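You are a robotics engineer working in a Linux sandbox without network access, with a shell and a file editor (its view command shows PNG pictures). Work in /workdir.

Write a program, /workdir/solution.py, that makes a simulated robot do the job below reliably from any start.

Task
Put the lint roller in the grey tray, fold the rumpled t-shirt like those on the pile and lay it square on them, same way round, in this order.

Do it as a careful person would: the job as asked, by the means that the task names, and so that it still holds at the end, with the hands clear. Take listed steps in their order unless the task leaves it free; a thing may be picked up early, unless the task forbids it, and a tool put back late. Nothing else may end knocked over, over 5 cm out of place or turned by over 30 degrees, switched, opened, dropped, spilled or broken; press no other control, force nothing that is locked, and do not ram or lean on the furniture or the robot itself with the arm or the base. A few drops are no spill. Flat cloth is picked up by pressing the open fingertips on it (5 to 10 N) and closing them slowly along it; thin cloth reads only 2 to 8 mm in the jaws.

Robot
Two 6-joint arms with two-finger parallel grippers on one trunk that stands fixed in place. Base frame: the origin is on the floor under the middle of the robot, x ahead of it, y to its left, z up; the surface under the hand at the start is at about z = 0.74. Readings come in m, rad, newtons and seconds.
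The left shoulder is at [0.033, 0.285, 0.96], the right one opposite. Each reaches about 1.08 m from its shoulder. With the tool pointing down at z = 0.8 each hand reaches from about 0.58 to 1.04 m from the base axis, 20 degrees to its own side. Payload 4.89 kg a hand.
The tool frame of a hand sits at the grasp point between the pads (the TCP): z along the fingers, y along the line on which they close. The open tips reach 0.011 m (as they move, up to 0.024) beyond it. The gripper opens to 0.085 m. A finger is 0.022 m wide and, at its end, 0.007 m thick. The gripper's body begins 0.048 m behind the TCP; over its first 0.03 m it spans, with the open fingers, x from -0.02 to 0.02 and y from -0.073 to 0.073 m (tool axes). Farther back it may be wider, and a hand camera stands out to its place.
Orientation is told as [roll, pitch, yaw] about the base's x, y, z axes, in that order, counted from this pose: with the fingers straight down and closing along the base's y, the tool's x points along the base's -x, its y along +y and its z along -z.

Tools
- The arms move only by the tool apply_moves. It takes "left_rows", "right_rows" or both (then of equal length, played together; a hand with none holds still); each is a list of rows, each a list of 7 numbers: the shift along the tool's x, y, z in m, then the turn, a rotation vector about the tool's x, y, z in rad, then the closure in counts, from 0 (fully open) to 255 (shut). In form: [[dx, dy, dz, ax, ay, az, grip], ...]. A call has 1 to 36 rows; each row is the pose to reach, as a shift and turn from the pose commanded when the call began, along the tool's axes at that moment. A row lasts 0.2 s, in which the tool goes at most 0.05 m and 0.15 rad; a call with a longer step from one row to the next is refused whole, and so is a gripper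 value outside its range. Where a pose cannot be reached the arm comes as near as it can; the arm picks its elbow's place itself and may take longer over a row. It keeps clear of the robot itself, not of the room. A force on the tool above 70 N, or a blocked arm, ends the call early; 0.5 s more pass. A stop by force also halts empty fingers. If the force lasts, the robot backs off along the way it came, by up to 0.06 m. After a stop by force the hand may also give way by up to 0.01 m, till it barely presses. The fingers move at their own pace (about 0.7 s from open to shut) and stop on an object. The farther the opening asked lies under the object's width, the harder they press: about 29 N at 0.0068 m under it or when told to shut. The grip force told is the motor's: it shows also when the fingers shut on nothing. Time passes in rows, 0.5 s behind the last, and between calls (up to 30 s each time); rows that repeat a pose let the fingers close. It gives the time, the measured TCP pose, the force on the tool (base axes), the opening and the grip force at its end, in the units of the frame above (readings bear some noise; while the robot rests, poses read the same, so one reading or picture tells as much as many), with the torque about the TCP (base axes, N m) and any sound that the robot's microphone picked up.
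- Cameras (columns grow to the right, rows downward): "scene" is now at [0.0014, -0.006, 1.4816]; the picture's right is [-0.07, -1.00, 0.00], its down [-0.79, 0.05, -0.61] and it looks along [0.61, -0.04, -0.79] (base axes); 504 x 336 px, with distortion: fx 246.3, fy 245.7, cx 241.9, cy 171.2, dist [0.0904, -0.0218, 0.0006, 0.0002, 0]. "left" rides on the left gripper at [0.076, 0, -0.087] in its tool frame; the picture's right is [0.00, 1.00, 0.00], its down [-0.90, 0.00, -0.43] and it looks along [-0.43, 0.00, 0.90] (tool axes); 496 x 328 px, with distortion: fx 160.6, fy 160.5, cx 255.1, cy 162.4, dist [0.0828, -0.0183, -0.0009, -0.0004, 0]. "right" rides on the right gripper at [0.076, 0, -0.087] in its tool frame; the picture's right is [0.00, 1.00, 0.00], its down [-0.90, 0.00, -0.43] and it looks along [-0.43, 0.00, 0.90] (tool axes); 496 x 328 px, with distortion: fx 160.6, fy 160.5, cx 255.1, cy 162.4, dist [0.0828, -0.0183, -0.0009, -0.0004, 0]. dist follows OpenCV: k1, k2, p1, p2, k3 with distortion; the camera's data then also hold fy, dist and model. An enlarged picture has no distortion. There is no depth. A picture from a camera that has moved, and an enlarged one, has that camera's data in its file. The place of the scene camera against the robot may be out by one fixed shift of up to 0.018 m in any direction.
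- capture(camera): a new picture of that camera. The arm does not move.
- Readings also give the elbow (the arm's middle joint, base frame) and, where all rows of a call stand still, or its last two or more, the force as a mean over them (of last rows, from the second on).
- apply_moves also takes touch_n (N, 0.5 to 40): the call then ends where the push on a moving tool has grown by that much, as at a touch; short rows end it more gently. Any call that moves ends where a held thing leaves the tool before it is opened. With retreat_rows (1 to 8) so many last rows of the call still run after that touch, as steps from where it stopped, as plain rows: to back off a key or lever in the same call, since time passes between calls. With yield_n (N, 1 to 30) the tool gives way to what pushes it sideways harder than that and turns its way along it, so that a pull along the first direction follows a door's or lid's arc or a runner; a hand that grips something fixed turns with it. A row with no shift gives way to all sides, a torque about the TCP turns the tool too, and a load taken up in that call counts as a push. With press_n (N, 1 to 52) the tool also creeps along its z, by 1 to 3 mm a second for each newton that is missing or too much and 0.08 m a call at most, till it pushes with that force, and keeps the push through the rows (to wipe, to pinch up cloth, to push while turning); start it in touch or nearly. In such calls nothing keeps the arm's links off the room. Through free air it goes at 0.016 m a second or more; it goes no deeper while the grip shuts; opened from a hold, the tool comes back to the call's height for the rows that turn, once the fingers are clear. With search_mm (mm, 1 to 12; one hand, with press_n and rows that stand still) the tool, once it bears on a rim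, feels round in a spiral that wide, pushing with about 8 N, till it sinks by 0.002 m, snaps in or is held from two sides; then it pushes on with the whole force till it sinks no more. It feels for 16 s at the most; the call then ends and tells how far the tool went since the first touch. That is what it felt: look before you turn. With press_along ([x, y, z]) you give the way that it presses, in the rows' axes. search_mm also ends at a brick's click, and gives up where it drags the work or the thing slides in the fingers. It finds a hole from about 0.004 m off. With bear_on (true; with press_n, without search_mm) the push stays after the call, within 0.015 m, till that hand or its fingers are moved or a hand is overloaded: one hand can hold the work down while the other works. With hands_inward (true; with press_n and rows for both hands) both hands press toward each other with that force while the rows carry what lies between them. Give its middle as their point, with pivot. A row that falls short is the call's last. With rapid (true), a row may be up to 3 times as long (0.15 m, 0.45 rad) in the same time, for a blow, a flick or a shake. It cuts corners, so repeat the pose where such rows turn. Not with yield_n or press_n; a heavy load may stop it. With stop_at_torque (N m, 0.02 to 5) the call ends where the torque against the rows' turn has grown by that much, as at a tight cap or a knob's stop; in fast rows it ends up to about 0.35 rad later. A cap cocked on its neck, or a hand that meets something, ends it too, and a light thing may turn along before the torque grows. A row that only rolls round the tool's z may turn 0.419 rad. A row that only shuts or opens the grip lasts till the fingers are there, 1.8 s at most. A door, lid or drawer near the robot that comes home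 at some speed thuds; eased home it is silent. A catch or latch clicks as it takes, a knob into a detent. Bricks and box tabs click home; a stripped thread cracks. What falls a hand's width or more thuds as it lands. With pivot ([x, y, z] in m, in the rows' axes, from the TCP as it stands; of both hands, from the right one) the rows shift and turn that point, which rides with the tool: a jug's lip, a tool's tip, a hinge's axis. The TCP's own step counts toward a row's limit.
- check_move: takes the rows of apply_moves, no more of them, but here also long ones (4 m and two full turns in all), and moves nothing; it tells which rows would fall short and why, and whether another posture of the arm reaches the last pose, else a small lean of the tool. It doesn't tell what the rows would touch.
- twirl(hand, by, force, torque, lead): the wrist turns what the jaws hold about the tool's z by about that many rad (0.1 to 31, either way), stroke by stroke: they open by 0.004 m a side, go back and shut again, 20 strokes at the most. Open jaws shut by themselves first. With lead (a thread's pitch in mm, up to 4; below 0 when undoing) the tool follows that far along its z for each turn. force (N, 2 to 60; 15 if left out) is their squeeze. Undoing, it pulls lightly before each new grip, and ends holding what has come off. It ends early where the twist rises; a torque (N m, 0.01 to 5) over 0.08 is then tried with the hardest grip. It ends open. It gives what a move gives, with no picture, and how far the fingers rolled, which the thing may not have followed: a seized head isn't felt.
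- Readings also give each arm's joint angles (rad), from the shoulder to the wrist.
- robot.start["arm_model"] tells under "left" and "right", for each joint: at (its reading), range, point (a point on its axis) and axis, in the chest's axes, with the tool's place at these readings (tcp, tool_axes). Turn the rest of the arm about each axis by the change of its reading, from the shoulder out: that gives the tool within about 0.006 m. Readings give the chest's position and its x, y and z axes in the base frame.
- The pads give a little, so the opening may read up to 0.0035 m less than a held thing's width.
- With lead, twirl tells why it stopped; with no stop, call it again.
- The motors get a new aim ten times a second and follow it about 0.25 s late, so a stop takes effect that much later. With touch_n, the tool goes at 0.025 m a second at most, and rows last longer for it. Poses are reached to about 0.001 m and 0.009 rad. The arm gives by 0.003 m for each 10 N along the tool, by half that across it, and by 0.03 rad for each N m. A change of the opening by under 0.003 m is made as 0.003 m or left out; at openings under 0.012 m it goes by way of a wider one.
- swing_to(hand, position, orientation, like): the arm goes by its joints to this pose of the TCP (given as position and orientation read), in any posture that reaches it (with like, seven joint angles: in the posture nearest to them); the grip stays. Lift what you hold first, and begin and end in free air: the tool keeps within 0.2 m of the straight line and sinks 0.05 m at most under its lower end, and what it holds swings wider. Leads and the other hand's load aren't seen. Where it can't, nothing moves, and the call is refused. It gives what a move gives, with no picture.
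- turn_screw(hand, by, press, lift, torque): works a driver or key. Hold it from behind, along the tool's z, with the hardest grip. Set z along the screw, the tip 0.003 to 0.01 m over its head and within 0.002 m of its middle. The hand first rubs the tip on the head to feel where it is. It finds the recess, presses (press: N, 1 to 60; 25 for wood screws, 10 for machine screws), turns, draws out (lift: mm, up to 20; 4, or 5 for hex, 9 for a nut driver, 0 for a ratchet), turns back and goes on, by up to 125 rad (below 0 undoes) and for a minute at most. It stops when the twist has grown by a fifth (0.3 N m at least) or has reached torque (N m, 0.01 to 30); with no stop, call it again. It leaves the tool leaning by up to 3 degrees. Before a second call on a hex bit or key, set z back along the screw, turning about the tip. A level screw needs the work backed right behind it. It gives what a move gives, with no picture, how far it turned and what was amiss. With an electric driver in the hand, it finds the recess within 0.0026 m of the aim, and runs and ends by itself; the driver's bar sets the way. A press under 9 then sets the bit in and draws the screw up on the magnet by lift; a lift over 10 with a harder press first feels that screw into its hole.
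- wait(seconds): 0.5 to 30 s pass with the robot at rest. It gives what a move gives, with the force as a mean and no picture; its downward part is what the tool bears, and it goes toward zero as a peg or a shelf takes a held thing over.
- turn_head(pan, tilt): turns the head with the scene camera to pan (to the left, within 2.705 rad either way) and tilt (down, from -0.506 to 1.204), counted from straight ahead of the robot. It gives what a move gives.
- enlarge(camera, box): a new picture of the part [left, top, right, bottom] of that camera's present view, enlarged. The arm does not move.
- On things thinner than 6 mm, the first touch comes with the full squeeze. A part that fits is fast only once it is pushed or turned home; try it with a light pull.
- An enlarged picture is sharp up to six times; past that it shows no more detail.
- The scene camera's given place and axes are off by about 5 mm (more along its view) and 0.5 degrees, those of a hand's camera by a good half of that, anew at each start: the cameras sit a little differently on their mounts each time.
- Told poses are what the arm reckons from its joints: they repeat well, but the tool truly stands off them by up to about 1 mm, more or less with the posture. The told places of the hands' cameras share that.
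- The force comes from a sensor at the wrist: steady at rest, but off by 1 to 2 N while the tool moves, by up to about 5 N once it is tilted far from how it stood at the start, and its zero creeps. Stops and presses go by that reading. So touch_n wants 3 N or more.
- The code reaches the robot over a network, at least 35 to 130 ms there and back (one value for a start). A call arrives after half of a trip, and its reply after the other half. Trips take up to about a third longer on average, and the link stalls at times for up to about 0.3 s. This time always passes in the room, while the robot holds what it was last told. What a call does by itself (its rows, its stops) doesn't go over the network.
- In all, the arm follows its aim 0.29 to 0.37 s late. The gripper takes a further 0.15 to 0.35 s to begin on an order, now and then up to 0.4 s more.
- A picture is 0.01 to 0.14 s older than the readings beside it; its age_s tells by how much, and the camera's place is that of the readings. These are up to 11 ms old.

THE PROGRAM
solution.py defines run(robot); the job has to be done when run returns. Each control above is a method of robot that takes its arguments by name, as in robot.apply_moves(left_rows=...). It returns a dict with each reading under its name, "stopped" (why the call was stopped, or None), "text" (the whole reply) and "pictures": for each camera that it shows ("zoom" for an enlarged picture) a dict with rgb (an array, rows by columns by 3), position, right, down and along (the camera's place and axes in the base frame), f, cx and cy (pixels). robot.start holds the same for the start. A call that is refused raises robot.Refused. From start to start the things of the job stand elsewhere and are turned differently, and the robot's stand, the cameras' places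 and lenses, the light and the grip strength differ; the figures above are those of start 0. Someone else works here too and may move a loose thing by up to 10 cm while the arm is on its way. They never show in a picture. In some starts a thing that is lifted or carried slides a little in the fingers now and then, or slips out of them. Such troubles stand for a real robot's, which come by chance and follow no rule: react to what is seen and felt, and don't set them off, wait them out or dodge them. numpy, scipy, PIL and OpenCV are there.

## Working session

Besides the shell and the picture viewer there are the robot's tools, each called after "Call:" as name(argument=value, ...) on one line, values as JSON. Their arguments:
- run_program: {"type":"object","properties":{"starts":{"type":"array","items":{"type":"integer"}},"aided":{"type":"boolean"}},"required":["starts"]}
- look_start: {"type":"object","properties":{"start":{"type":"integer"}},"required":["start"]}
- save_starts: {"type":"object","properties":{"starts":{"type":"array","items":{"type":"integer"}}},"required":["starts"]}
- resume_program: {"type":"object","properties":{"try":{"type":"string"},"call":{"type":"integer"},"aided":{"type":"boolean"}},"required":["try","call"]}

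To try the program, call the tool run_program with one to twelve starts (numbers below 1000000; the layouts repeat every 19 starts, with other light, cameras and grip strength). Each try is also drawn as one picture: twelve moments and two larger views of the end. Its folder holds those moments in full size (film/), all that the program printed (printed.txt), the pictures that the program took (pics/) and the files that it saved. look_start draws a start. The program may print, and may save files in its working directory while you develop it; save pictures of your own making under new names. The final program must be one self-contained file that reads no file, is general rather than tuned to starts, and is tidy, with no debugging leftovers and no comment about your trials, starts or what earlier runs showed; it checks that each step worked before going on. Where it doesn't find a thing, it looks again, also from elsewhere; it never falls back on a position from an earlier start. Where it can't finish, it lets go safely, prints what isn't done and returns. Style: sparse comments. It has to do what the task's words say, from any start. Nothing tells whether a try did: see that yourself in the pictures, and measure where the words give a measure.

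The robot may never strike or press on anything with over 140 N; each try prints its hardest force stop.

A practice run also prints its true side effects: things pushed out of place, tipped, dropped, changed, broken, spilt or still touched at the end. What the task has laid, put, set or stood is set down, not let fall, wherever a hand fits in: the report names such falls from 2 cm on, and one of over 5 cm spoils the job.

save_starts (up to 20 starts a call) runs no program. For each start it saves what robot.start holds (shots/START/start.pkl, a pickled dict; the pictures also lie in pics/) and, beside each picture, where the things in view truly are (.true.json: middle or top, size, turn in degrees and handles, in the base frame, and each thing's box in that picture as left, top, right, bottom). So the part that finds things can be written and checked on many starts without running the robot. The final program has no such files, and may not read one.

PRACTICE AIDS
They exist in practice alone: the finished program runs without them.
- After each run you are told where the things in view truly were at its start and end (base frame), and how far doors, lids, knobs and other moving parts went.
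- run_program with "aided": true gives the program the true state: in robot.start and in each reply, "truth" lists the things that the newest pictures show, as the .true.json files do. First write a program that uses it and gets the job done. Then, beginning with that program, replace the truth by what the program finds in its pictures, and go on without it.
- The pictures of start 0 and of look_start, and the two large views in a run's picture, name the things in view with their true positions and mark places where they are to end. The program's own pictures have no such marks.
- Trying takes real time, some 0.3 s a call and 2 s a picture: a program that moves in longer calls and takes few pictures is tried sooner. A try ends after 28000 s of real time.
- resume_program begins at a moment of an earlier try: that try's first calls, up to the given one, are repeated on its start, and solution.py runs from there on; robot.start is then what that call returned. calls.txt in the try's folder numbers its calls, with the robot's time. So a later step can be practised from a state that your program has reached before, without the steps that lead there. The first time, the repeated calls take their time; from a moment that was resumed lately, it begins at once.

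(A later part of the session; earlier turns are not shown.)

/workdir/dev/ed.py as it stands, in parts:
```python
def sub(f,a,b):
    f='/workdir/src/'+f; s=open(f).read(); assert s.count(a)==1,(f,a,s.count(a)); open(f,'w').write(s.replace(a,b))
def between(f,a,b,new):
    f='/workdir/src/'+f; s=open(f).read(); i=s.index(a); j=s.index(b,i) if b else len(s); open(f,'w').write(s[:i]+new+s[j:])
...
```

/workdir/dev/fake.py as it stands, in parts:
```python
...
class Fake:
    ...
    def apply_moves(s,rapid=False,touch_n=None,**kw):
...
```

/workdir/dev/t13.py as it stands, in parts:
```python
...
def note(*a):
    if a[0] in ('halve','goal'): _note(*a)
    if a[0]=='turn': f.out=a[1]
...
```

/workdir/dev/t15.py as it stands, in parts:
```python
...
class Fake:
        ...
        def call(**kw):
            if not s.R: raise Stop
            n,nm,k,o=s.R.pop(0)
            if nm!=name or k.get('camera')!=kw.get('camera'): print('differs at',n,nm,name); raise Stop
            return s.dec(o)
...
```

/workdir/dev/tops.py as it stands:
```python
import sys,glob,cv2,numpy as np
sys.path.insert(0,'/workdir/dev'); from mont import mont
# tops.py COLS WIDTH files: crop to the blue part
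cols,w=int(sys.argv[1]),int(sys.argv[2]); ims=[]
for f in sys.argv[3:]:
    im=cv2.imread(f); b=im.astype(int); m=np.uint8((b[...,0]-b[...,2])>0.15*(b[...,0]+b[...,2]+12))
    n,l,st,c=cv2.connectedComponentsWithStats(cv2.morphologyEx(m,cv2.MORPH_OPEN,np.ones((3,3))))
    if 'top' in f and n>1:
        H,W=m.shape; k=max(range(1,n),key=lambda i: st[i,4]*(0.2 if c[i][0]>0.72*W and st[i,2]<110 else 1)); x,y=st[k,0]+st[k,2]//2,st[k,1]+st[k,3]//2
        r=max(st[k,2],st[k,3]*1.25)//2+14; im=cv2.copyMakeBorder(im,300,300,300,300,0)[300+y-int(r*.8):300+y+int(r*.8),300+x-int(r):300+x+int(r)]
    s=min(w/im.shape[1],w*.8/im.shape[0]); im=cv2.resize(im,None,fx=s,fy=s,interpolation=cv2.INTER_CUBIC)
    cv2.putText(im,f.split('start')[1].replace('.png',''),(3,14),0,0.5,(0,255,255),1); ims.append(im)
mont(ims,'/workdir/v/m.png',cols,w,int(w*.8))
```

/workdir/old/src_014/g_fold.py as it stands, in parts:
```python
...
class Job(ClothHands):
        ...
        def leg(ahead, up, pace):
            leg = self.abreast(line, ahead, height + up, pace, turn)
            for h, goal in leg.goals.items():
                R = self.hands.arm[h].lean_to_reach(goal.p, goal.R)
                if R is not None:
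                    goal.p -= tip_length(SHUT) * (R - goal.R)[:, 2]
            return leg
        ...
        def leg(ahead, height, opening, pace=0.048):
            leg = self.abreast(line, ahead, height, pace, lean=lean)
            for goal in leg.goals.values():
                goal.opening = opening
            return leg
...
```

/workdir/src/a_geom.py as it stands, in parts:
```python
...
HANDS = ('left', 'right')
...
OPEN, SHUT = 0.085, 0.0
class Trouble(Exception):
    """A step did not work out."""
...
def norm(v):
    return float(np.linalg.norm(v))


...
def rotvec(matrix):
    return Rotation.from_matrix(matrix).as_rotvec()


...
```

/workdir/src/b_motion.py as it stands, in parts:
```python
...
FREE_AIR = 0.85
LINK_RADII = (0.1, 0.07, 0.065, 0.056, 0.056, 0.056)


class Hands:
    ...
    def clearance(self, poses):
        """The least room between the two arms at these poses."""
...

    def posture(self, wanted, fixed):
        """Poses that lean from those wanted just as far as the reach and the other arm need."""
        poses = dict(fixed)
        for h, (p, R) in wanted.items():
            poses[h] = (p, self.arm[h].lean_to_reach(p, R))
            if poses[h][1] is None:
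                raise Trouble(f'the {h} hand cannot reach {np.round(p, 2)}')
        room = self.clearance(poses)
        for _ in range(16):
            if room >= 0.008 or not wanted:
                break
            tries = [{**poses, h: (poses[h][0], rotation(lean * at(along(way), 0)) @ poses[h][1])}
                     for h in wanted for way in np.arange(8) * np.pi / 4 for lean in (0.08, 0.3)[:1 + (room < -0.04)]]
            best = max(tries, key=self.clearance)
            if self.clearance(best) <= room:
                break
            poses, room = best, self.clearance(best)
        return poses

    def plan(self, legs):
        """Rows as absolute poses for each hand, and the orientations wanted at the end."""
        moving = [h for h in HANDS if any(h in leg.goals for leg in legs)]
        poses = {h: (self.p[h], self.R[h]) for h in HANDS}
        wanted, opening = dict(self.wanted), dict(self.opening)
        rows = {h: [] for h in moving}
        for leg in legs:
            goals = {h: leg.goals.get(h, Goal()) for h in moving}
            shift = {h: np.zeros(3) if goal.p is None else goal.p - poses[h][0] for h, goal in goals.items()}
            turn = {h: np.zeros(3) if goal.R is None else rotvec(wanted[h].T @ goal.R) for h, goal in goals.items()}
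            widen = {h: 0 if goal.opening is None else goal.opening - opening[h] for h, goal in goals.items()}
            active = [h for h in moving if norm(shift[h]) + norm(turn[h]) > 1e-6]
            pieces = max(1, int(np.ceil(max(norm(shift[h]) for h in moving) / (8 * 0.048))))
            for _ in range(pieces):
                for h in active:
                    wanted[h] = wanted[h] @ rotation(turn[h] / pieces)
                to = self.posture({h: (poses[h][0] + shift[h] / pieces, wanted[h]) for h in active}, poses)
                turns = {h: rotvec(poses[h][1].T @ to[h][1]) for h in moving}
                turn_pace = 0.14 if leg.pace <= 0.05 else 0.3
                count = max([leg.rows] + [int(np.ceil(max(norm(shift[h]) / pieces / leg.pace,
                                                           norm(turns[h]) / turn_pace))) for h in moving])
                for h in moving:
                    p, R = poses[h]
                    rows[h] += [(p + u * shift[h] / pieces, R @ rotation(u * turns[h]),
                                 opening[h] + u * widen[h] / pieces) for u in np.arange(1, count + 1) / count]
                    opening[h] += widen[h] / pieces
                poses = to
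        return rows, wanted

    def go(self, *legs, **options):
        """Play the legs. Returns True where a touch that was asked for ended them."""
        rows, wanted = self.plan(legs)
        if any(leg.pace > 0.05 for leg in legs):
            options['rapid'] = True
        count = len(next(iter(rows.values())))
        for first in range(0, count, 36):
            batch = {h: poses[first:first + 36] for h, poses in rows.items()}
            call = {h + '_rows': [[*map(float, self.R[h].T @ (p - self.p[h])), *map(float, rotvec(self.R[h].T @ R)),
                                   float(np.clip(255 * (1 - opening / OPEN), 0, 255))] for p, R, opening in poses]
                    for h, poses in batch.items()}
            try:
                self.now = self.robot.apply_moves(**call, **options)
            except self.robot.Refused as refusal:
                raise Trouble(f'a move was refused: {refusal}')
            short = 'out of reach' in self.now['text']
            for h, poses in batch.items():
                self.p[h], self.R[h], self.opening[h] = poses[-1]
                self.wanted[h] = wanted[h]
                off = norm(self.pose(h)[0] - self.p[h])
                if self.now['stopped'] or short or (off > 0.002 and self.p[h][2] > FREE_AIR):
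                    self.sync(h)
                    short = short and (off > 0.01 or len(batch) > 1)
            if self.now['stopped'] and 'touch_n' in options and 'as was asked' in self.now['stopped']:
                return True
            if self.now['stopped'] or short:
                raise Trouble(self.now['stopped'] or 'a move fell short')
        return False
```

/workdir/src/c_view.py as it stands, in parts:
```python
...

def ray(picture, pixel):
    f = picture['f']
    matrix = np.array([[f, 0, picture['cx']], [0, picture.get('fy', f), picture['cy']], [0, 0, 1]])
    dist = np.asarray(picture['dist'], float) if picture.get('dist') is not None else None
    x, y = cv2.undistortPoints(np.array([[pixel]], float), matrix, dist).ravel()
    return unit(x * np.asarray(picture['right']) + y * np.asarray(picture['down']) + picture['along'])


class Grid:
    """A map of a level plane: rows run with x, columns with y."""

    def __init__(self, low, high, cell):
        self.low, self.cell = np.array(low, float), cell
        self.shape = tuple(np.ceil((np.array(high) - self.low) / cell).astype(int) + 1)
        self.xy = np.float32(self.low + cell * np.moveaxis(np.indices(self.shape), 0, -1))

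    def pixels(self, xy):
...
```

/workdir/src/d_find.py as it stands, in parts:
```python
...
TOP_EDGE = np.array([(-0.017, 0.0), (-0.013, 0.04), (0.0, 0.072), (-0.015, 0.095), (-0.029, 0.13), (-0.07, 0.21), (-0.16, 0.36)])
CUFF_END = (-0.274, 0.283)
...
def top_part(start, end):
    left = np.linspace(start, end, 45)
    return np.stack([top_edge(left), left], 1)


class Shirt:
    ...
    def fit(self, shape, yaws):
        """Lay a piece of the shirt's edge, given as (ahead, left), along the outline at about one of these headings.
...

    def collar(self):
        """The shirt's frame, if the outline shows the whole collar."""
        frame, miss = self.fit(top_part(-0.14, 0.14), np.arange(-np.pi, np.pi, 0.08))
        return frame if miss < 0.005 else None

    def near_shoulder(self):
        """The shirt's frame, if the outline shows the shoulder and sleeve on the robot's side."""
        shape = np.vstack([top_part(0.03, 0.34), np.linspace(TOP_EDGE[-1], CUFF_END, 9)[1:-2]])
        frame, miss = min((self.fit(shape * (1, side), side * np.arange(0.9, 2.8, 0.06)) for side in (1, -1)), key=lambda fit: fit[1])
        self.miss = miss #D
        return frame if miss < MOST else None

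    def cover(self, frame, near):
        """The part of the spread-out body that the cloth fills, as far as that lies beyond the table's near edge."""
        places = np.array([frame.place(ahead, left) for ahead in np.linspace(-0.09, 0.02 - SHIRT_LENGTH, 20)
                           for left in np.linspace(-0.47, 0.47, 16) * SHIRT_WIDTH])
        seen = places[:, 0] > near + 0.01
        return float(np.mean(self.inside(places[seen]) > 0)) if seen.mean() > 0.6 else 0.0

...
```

View /workdir/v/m.png

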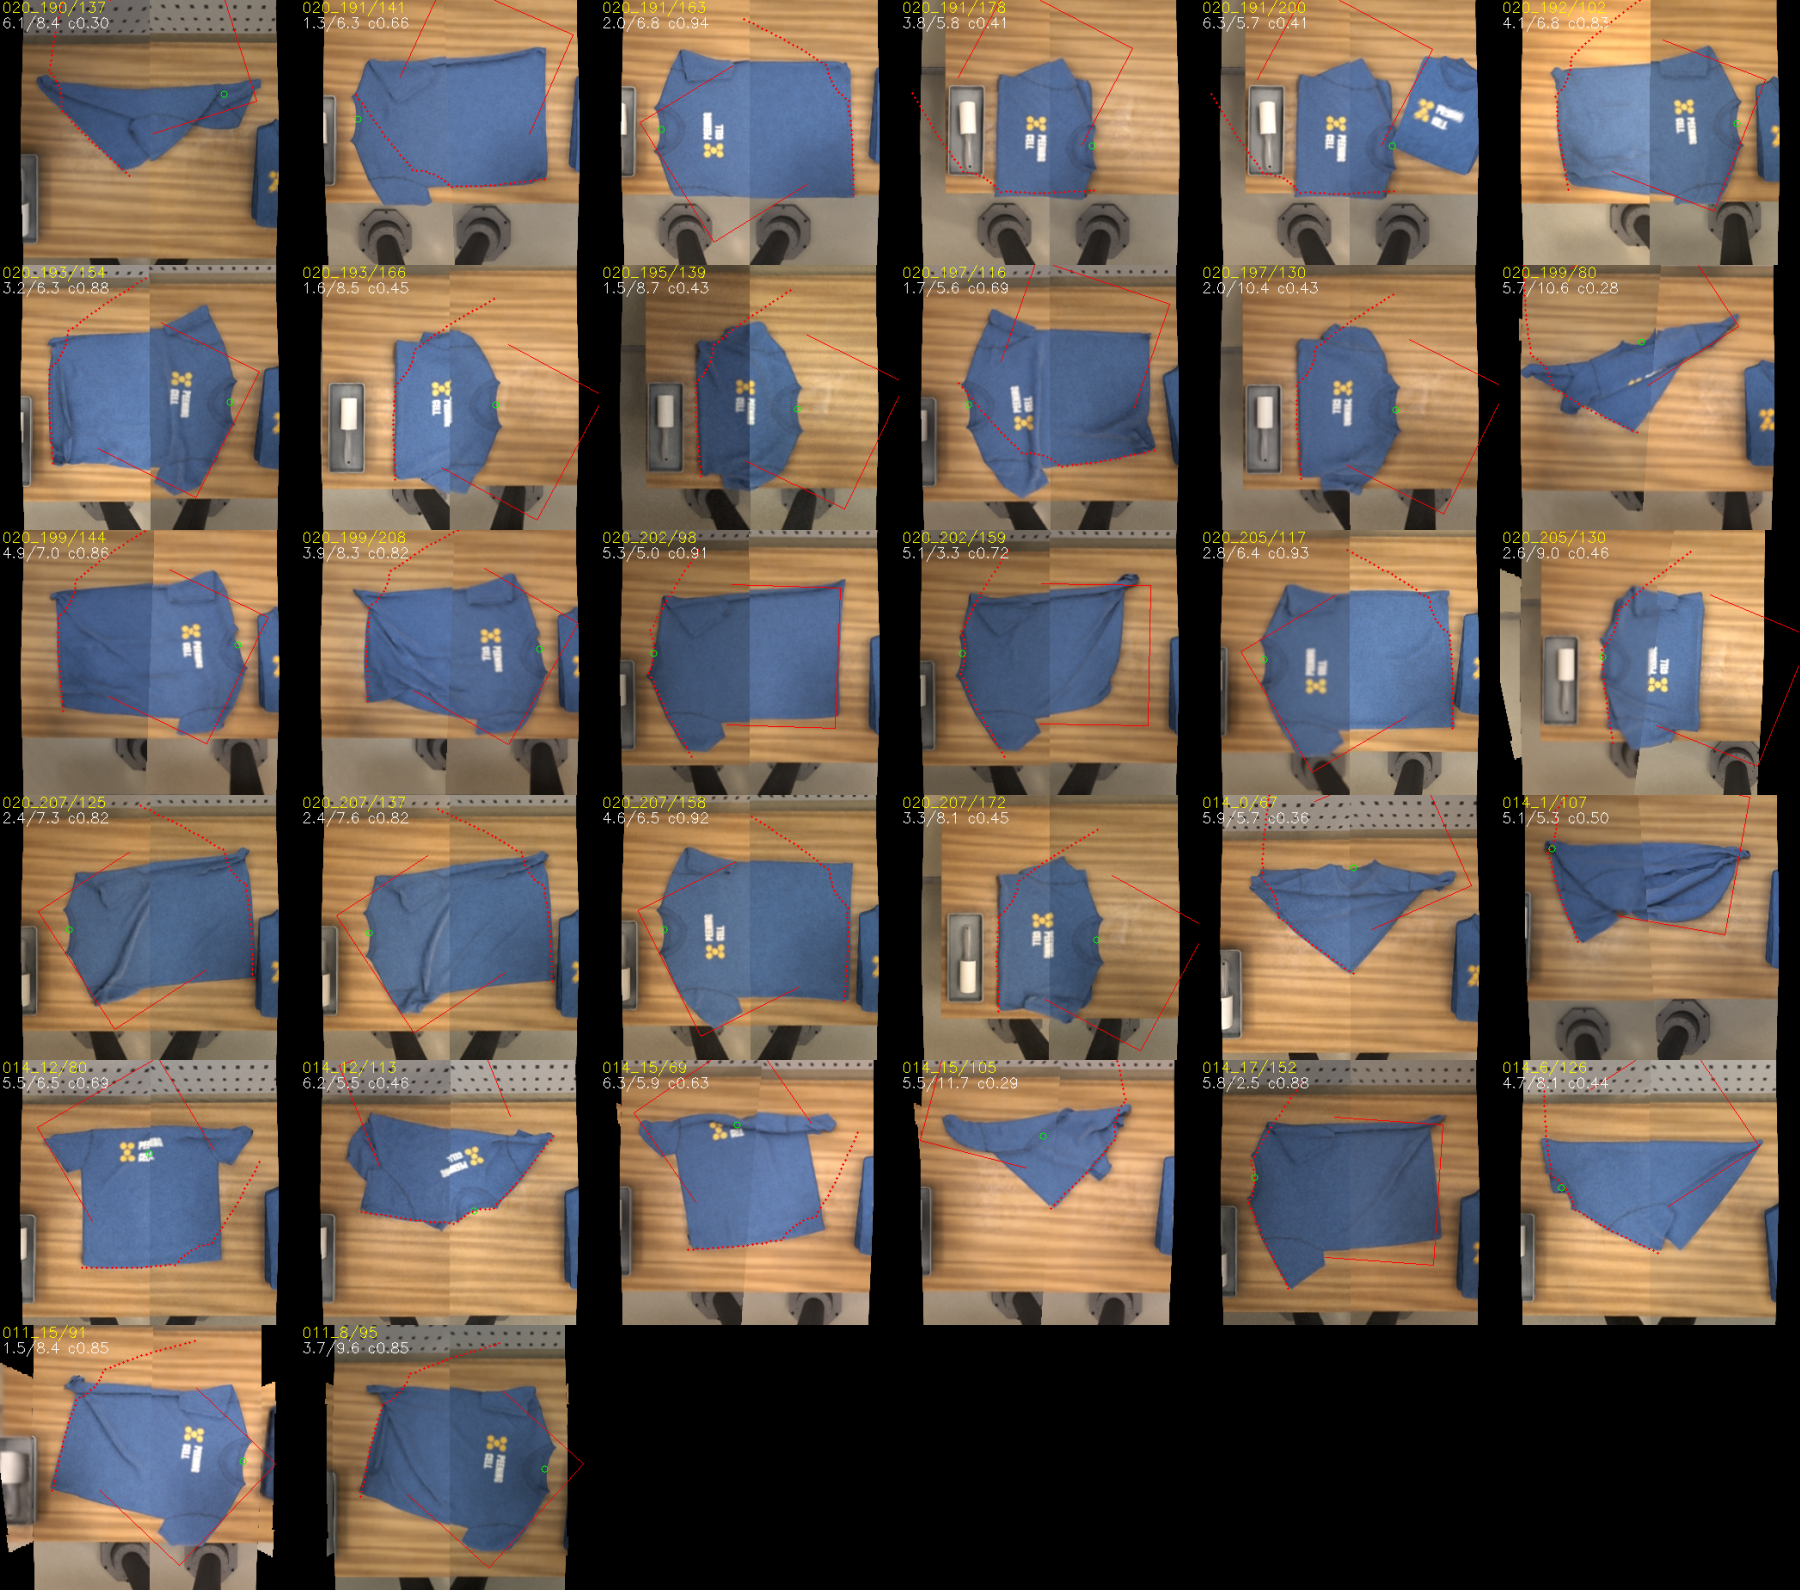

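```bash
cd /workdir && cat > /tmp/e.py <<'EOF'
exec(open('/workdir/dev/ed.py').read())
between(D,'    def collar(self):','    def cover(','''    def collar(self):
        """The shirt's frame, by the collar or else by the shoulder and sleeve on the robot's side; None if neither shows."""
        frame, miss = self.fit(top_part(-0.14, 0.14), np.arange(-np.pi, np.pi, 0.08))
        shoulder = np.vstack([top_part(0.03, 0.34), np.linspace(TOP_EDGE[-1], CUFF_END, 9)[1:-2]])
        for side in (1, -1) if miss > 0.003 else ():
            other, other_miss = self.fit(shoulder * (1, side), side * np.arange(0.9, 2.8, 0.06))
            if other_miss < miss:
                frame, miss = other if norm(other.centre - frame.centre) > 0.03 else frame, other_miss
        self.miss = miss #D
        return frame if miss < 0.0055 else None

''')
# motion
sub(B,'''    def posture(self, wanted, fixed):
        """Poses that lean from those wanted just as far as the reach and the other arm need."""''','''    def posture(self, wanted, fixed, margin=MARGINS[0]):
        """Poses that lean from those wanted just as far as the reach and the margin to the other arm need."""''')
sub(B,"if room >= 0.008 or not wanted:","if room >= margin or not wanted:")
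sub(B,"LINK_RADII = (0.1, 0.07, 0.065, 0.056, 0.056, 0.056)\n","LINK_RADII = (0.1, 0.07, 0.065, 0.056, 0.056, 0.056)\nMARGINS = (0.008, 0.02, 0.035, 0.05, 0.07)\n")
sub(B,"def plan(self, legs):","def plan(self, legs, margin):")
sub(B,"""            pieces = max(1, int(np.ceil(max(norm(shift[h]) for h in moving) / (8 * 0.048))))
""","""            piece = 0.048 * (8 if margin == MARGINS[0] else 3)
            pieces = max(1, int(np.ceil(max(norm(shift[h]) for h in moving) / piece)))
""")
sub(B,"for h in active}, poses)","for h in active}, poses, margin)")
between(B,'    def go(self','            short = ','''    def relative(self, rows):
        """Absolute poses as the arguments of a call."""
        return {h + '_rows': [[*map(float, self.R[h].T @ (p - self.p[h])), *map(float, rotvec(self.R[h].T @ R)),
                               float(np.clip(255 * (1 - opening / OPEN), 0, 255))] for p, R, opening in poses]
                for h, poses in rows.items()}

    def arms_meet(self, rows):
        """Where the arms come close on these rows, the robot is asked."""
        count = len(next(iter(rows.values())))
        room = [self.clearance({h: rows[h][i][:2] if h in rows else (self.p[h], self.R[h]) for h in HANDS}) for i in range(count)]
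        if min(room) > 0.06:
            return False
        asked = np.sort(np.argsort(room)[:36])
        try:
            reply = self.robot.check_move(**self.relative({h: [poses[i] for i in asked] for h, poses in rows.items()}))
        except self.robot.Refused:
            return min(room) < 0
        note('check', min(room), reply['text'][:150]) #D
        return 'other arm' in reply['text']

    def go(self, *legs, **options):
        """Play the legs. Returns True where a touch that was asked for ended them."""
        for margin in MARGINS:
            rows, wanted = self.plan(legs, margin)
            if not self.arms_meet(rows):
                break
        else:
            raise Trouble('the arms would meet')
        if any(leg.pace > 0.05 for leg in legs):
            options['rapid'] = True
        for first in range(0, len(next(iter(rows.values()))), 36):
            batch = {h: poses[first:first + 36] for h, poses in rows.items()}
            try:
                self.now = self.robot.apply_moves(**self.relative(batch), **options)
            except self.robot.Refused as refusal:
                raise Trouble(f'a move was refused: {refusal}')
''')
between(C,'def ray(','class Grid:','')
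EOF
python3 /tmp/e.py; grep -n 'ray(' src/*.py | grep -v array; sed -n 118,165p src/b_motion.py; cat dev/ed.py
```

```text
src/d_find.py:94:def find_tray(top, table):
src/e_job.py:87:            self.tray, pile = find_tray(top, table), find_pile(self.grid, top.cloth(table))
src/e_job.py:188:    def see_tray(self):
src/e_job.py:193:        tray = find_tray(top, self.on_table(self.grid, 0.004)) or self.search(find_tray, self.z + TRAY_RIM, self.tray.centre)
src/e_job.py:213:    def in_tray(self, roller):
src/e_job.py:266:        roller = self.see_tray()
src/e_job.py:269:            if roller is not None and self.in_tray(roller):
src/e_job.py:283:            roller = self.see_tray()
src/e_job.py:284:        if roller is None or not self.in_tray(roller):
src/e_job.py:287:    def slide_tray(self, goal):
src/e_job.py:306:            self.see_tray()
src/g_fold.py:289:        self.slide_tray(self.tray_home)
        return {h + '_rows': [[*map(float, self.R[h].T @ (p - self.p[h])), *map(float, rotvec(self.R[h].T @ R)),
                               float(np.clip(255 * (1 - opening / OPEN), 0, 255))] for p, R, opening in poses]
                for h, poses in rows.items()}

    def arms_meet(self, rows):
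        """Where the arms come close on these rows, the robot is asked."""
        count = len(next(iter(rows.values())))
        room = [self.clearance({h: rows[h][i][:2] if h in rows else (self.p[h], self.R[h]) for h in HANDS}) for i in range(count)]
        if min(room) > 0.06:
            return False
        asked = np.sort(np.argsort(room)[:36])
        try:
            reply = self.robot.check_move(**self.relative({h: [poses[i] for i in asked] for h, poses in rows.items()}))
        except self.robot.Refused:
            return min(room) < 0
        note('check', min(room), reply['text'][:150]) #D
        return 'other arm' in reply['text']

    def go(self, *legs, **options):
        """Play the legs. Returns True where a touch that was asked for ended them."""
        for margin in MARGINS:
            rows, wanted = self.plan(legs, margin)
            if not self.arms_meet(rows):
                break
        else:
            raise Trouble('the arms would meet')
        if any(leg.pace > 0.05 for leg in legs):
            options['rapid'] = True
        for first in range(0, len(next(iter(rows.values()))), 36):
            batch = {h: poses[first:first + 36] for h, poses in rows.items()}
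            try:
                self.now = self.robot.apply_moves(**self.relative(batch), **options)
            except self.robot.Refused as refusal:
                raise Trouble(f'a move was refused: {refusal}')
            short = 'out of reach' in self.now['text']
            for h, poses in batch.items():
                self.p[h], self.R[h], self.opening[h] = poses[-1]
                self.wanted[h] = wanted[h]
                off = norm(self.pose(h)[0] - self.p[h])
                if self.now['stopped'] or short or (off > 0.002 and self.p[h][2] > FREE_AIR):
                    self.sync(h)
                    short = short and (off > 0.01 or len(batch) > 1)
            if self.now['stopped'] and 'touch_n' in options and 'as was asked' in self.now['stopped']:
                return True
            if self.now['stopped'] or short:
                raise Trouble(self.now['stopped'] or 'a move fell short')
        return False
def sub(f,a,b):
    f='/workdir/src/'+f; s=open(f).read(); assert s.count(a)==1,(f,a,s.count(a)); open(f,'w').write(s.replace(a,b))
def between(f,a,b,new):
    f='/workdir/src/'+f; s=open(f).read(); i=s.index(a); j=s.index(b,i) if b else len(s); open(f,'w').write(s[:i]+new+s[j:])
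A,B,C,D,E,F,G='a_geom.py b_motion.py c_view.py d_find.py e_job.py f_cloth.py g_fold.py'.split()
```

```bash
cd /workdir && cat > dev/t23.py <<'EOF'
import re,glob,numpy as np
for d in sorted(glob.glob('runs/020_start*'))[:9]:
    L=open(d+'/log.txt').read().split('\n'); cur=[]
    for i,l in enumerate(L):
        if l.startswith('# taut'):
            w=l.split()
            if not cur:
                F=re.findall(r'F\[([^\]]*)\]',L[i-3]); cur.append('s%.1f'%((float(F[1].split()[1])-float(F[0].split()[1]))/2) if len(F)==2 else '?')
            cur.append('%s:%.1f'%(w[2][1:],float(w[3])))
        elif cur and l.startswith('#'): print(d[-3:],' '.join(cur)); cur=[]
EOF
python3 dev/t23.py
```

```text
190 s1.1 .709:0.3 .724:1.0 .732:1.4
190 s5.5 .709:2.7
190 s0.8 .709:0.1 .727:0.3 .742:0.3 .757:1.1 .765:0.8 .776:1.5
190 s0.4 .709:0.5 .722:0.8 .732:0.7 .743:0.6 .756:0.7 .768:0.8 .778:0.8 .787:1.2 .795:1.6
190 s0.3 .460:0.1 .485:0.2 .510:0.2 .535:0.9 .553:1.7 .562:2.0 .570:2.7
191 s0.9 .709:0.9 .718:1.4 .726:2.5
191 s1.1 .709:0.2 .726:0.8 .736:1.6
191 s0.2 .709:0.8 .719:0.4 .734:0.4 .748:0.8 .759:1.1 .767:0.8 .777:1.1 .785:1.1 .793:1.4
191 s0.0 .532:0.3 .556:-0.0 .581:0.6 .603:1.0 .619:1.3 .633:2.2
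191 s-0.5 .490:0.5 .511:0.7 .531:0.9 .549:1.0 .565:1.5 .576:2.1 .584:2.7
192 s1.2 .709:-0.1 .728:0.1 .746:0.3 .762:0.2 .778:0.7 .789:0.9 .798:1.5
192 s0.3 .484:0.1 .509:0.9 .527:0.5 .549:0.8 .568:2.6
192 s6.8 .709:2.2
192 s3.0 .709:1.1 .717:2.0
192 s1.1 .709:0.6 .721:0.6 .733:0.5 .747:1.1 .755:1.1 .763:1.4
193 s0.6 .709:0.1 .727:0.6 .740:0.2 .757:1.2 .765:1.9
193 s0.1 .532:0.1 .557:0.1 .582:0.6 .603:2.1 .611:1.7 .619:2.6
193 s-0.6 .460:0.9 .478:0.4 .502:0.7 .522:0.6 .543:1.3 .557:1.2 .571:2.3
195 s0.5 .709:0.2 .725:0.2 .741:0.6 .753:0.3 .768:1.0 .776:0.8 .786:0.7 .797:0.9 .805:1.4
195 s0.4 .532:-0.0 .557:0.4 .580:-0.2 .605:0.2 .630:1.4 .643:2.9
195 s0.3 .460:0.0 .485:0.3 .509:0.6 .530:0.6 .551:1.1 .567:1.8 .575:2.0 .583:2.5
196 s0.3 .709:0.8 .719:0.5 .732:1.1 .740:0.9 .749:0.9 .757:1.0 .765:1.6
196 s0.1 .709:-0.1 .729:0.7 .741:0.7 .752:0.7 .763:1.1 .771:1.8
196 s6.1 .709:3.8
196 s6.6 .709:3.0
196 s0.9 .709:0.2 .726:0.8 .735:1.7
196 s3.4 .709:1.9
197 s0.5 .709:0.3 .724:0.7 .736:0.7 .747:0.6 .759:0.9 .768:1.2 .776:1.2 .784:1.9
197 s0.3 .532:0.0 .557:0.1 .582:0.5 .604:0.6 .625:2.5
197 s-0.6 .460:0.5 .483:0.5 .504:0.8 .524:0.4 .547:1.1 .563:1.5 .574:2.2 .582:3.0
199 s0.9 .709:0.4 .723:0.9 .732:0.6 .744:0.6 .756:1.1 .764:1.5
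199 s0.7 .709:0.3 .725:0.2 .741:0.1 .759:0.7 .770:0.5 .783:1.0 .791:1.3 .799:1.5
199 s0.2 .484:-0.2 .509:0.3 .534:0.2 .559:0.5 .582:1.5 .593:2.8
199 s0.9 .709:-0.0 .728:0.4 .742:0.5 .756:1.0 .764:0.7 .775:0.7 .786:0.8 .796:1.1 .804:1.6
199 s0.2 .484:0.4 .508:0.3 .532:0.6 .554:0.6 .575:1.3 .587:1.8 .595:2.3
202 s1.0 .709:-0.3 .731:-0.7 .756:-0.1 .777:0.1 .794:0.2 .811:0.9 .819:1.1 .827:1.8
202 s0.4 .532:-0.6 .557:-0.2 .582:0.2 .607:0.6 .627:1.1 .642:2.2
202 s0.5 .709:0.3 .724:-0.1 .744:0.3 .759:0.2 .776:0.6 .788:1.1 .796:1.4
202 s-0.1 .532:0.7 .552:0.5 .574:1.1 .590:2.0 .598:2.6
202 s0.2 .709:0.3 .724:0.3 .739:0.6 .752:0.6 .765:0.6 .777:1.1 .785:0.9 .794:1.0 .802:1.3 .810:1.8
202 s-0.1 .460:-0.3 .485:-0.1 .510:0.2 .535:0.1 .560:0.9 .578:1.4 .590:2.0 .598:2.4
```

```bash
cd /workdir && cat > dev/t24.py <<'EOF'
import re,glob,numpy as np,sys
f=lambda s:[float(x) for x in re.findall(r'-?\d+\.?\d*',s)]
for d in sorted(glob.glob('runs/020_start*')):
    L=open(d+'/log.txt').read().split('\n'); out=[]; tr=None; taut=None
    for i,l in enumerate(L):
        if l.startswith('# taut'): taut=l.split()[2]; continue
        if taut and l.startswith('#'): out.append('<%s>'%taut); taut=None
        if l.startswith('# truth ['): tr=np.array(f(l)[:15]).reshape(5,3)
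        if l.startswith('# state'): out.append('|')
        if l.startswith('# pinch') and tr is not None and not('left' in l and 'right' in l):
            xy=np.array(f(l)[:2]); dist=np.linalg.norm(tr-[*xy,.745],axis=1); k=dist.argmin()
            out.append('%s%.0f'%(['h','H','s','S','n'][k],100*dist[k]))
    print(d[-3:],' '.join(out))
EOF
python3 dev/t24.py; python3 - <<'EOF'
import re
L=open('/workdir/runs/020_start204/log.txt').read().split('\n')
print([l[:150] for l in L if l.startswith('# hang')])
EOF
ls runs/020_start204/d*top.png | tr '\n' ' '; python3 dev/tops.py 6 300 $(ls runs/020_start204/d*top.png | head -12) $(ls runs/020_start196/d*top.png | head -18)
```

```text
190 | h2 s4 h2 <0.732> s8 | H7 n6 h1 <0.709> s2 <0.776> | s3 h2 s1 <0.795> | <0.570>
191 | h2 s2 h2 <0.726> s2 <0.736> h2 <0.793> | <0.633> | <0.584> | | | H7
192 | h2 s2 h1 <0.798> | <0.568> | | h2 n7 h2 <0.709> s4 <0.717> | h3 s4 h2 <0.763>
193 | h2 s2 S3 | H3 S2 H2 <0.765> | <0.619> | <0.571> | |
195 | h2 s2 h2 <0.805> | <0.643> | <0.583> | |
196 | h2 s2 h2 <0.765> | h2 s1 h2 <0.771> | h2 s5 h4 | S4 h3 | s10 H3 S13 <0.709> H2 <0.709> S2 <0.735> H1 <0.709>
197 | h2 s2 h1 <0.784> | <0.625> | <0.582> | |
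199 | h2 s2 h2 <0.764> | h3 s2 h2 <0.799> | <0.593> | s5 h2 s2 <0.804> | <0.595> |
202 | h3 s2 h2 <0.827> | <0.642> | s0 h4 s3 <0.796> | <0.598> | s3 h2 s1 <0.810> | <0.598>
204 | h3 s2 h2 <0.741> s6 <0.741> h7 | S3 H5 S5 <0.717> H2 <0.746> S4 <0.737> H2 <0.742> | <0.573>
205 | h2 s2 h3 <0.779> | <0.641> | <0.578> | | | | s7 H2 n6 <0.743> H3 <0.762>
207 | h1 s2 h2 <0.740> s2 <0.802> | <0.571> | | | <0.587> | |
['# hang [0.663 0.100 1.580] [[[0.679 0.130 1.567] [0.711 0.134 1.167] [0.679 0.029 0.834] [0.716 0.188 1.070]] [0.746 0.104 0.919]]', '# hang [0.663 -0.120 1.580] [[[0.756 -0.198 0.876] [0.691 -0.143 1.051] [0.671 -0.142 1.557] [0.684 -0.059 1.086]] [0.642 -0.111 1.459]]', '# hang [0.663 0.100 1.580] [[[0.669 0.113 1.571] [0.625 0.169 1.231] [0.731 0.110 0.872] [0.708 0.181 1.068]] [0.707 0.050 0.920]]', '# hang [0.663 -0.120 1.580] [[[0.690 -0.086 0.877] [0.668 -0.180 1.031] [0.676 -0.177 1.535] [0.665 -0.170 1.085]] [0.705 -0.168 1.453]]', '# hang [0.667 -0.125 1.577] [[[0.666 -0.081 1.273] [0.807 -0.140 1.091] [0.731 -0.163 1.068] [0.675 -0.090 1.488]] [0.697 -0.114 1.266]]', '# hang [0.663 0.100 1.580] [[[0.619 0.083 1.137] [0.676 0.107 1.545] [0.619 0.109 1.084] [0.739 0.125 0.853]] [0.689 0.165 0.934]]', '# hang [0.666 -0.121 1.579] [[[0.681 -0.052 1.024] [0.789 -0.139 0.856] [0.664 -0.176 1.029] [0.642 -0.152 1.488]] [0.626 -0.154 1.375]]', '# hang [0.663 0.100 1.580] [[[0.663 0.086 1.174] [0.673 0.120 1.561] [0.605 0.106 1.081] [0.741 0.130 0.868]] [0.663 0.130 0.930]]', '# hang [0.663 -0.120 1.580] [[[0.703 -0.091 1.066] [0.783 -0.245 0.904] [0.614 -0.132 1.055] [0.674 -0.107 1.500]] [0.729 -0.083 1.404]]']
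runs/020_start204/d034_top.png runs/020_start204/d044_top.png runs/020_start204/d053_top.png runs/020_start204/d069_top.png runs/020_start204/d085_top.png runs/020_start204/d100_top.png runs/020_start204/d111_top.png runs/020_start204/d121_top.png runs/020_start204/d135_top.png runs/020_start204/d152_top.png runs/020_start204/d168_top.png runs/020_start204/d186_top.png 
```

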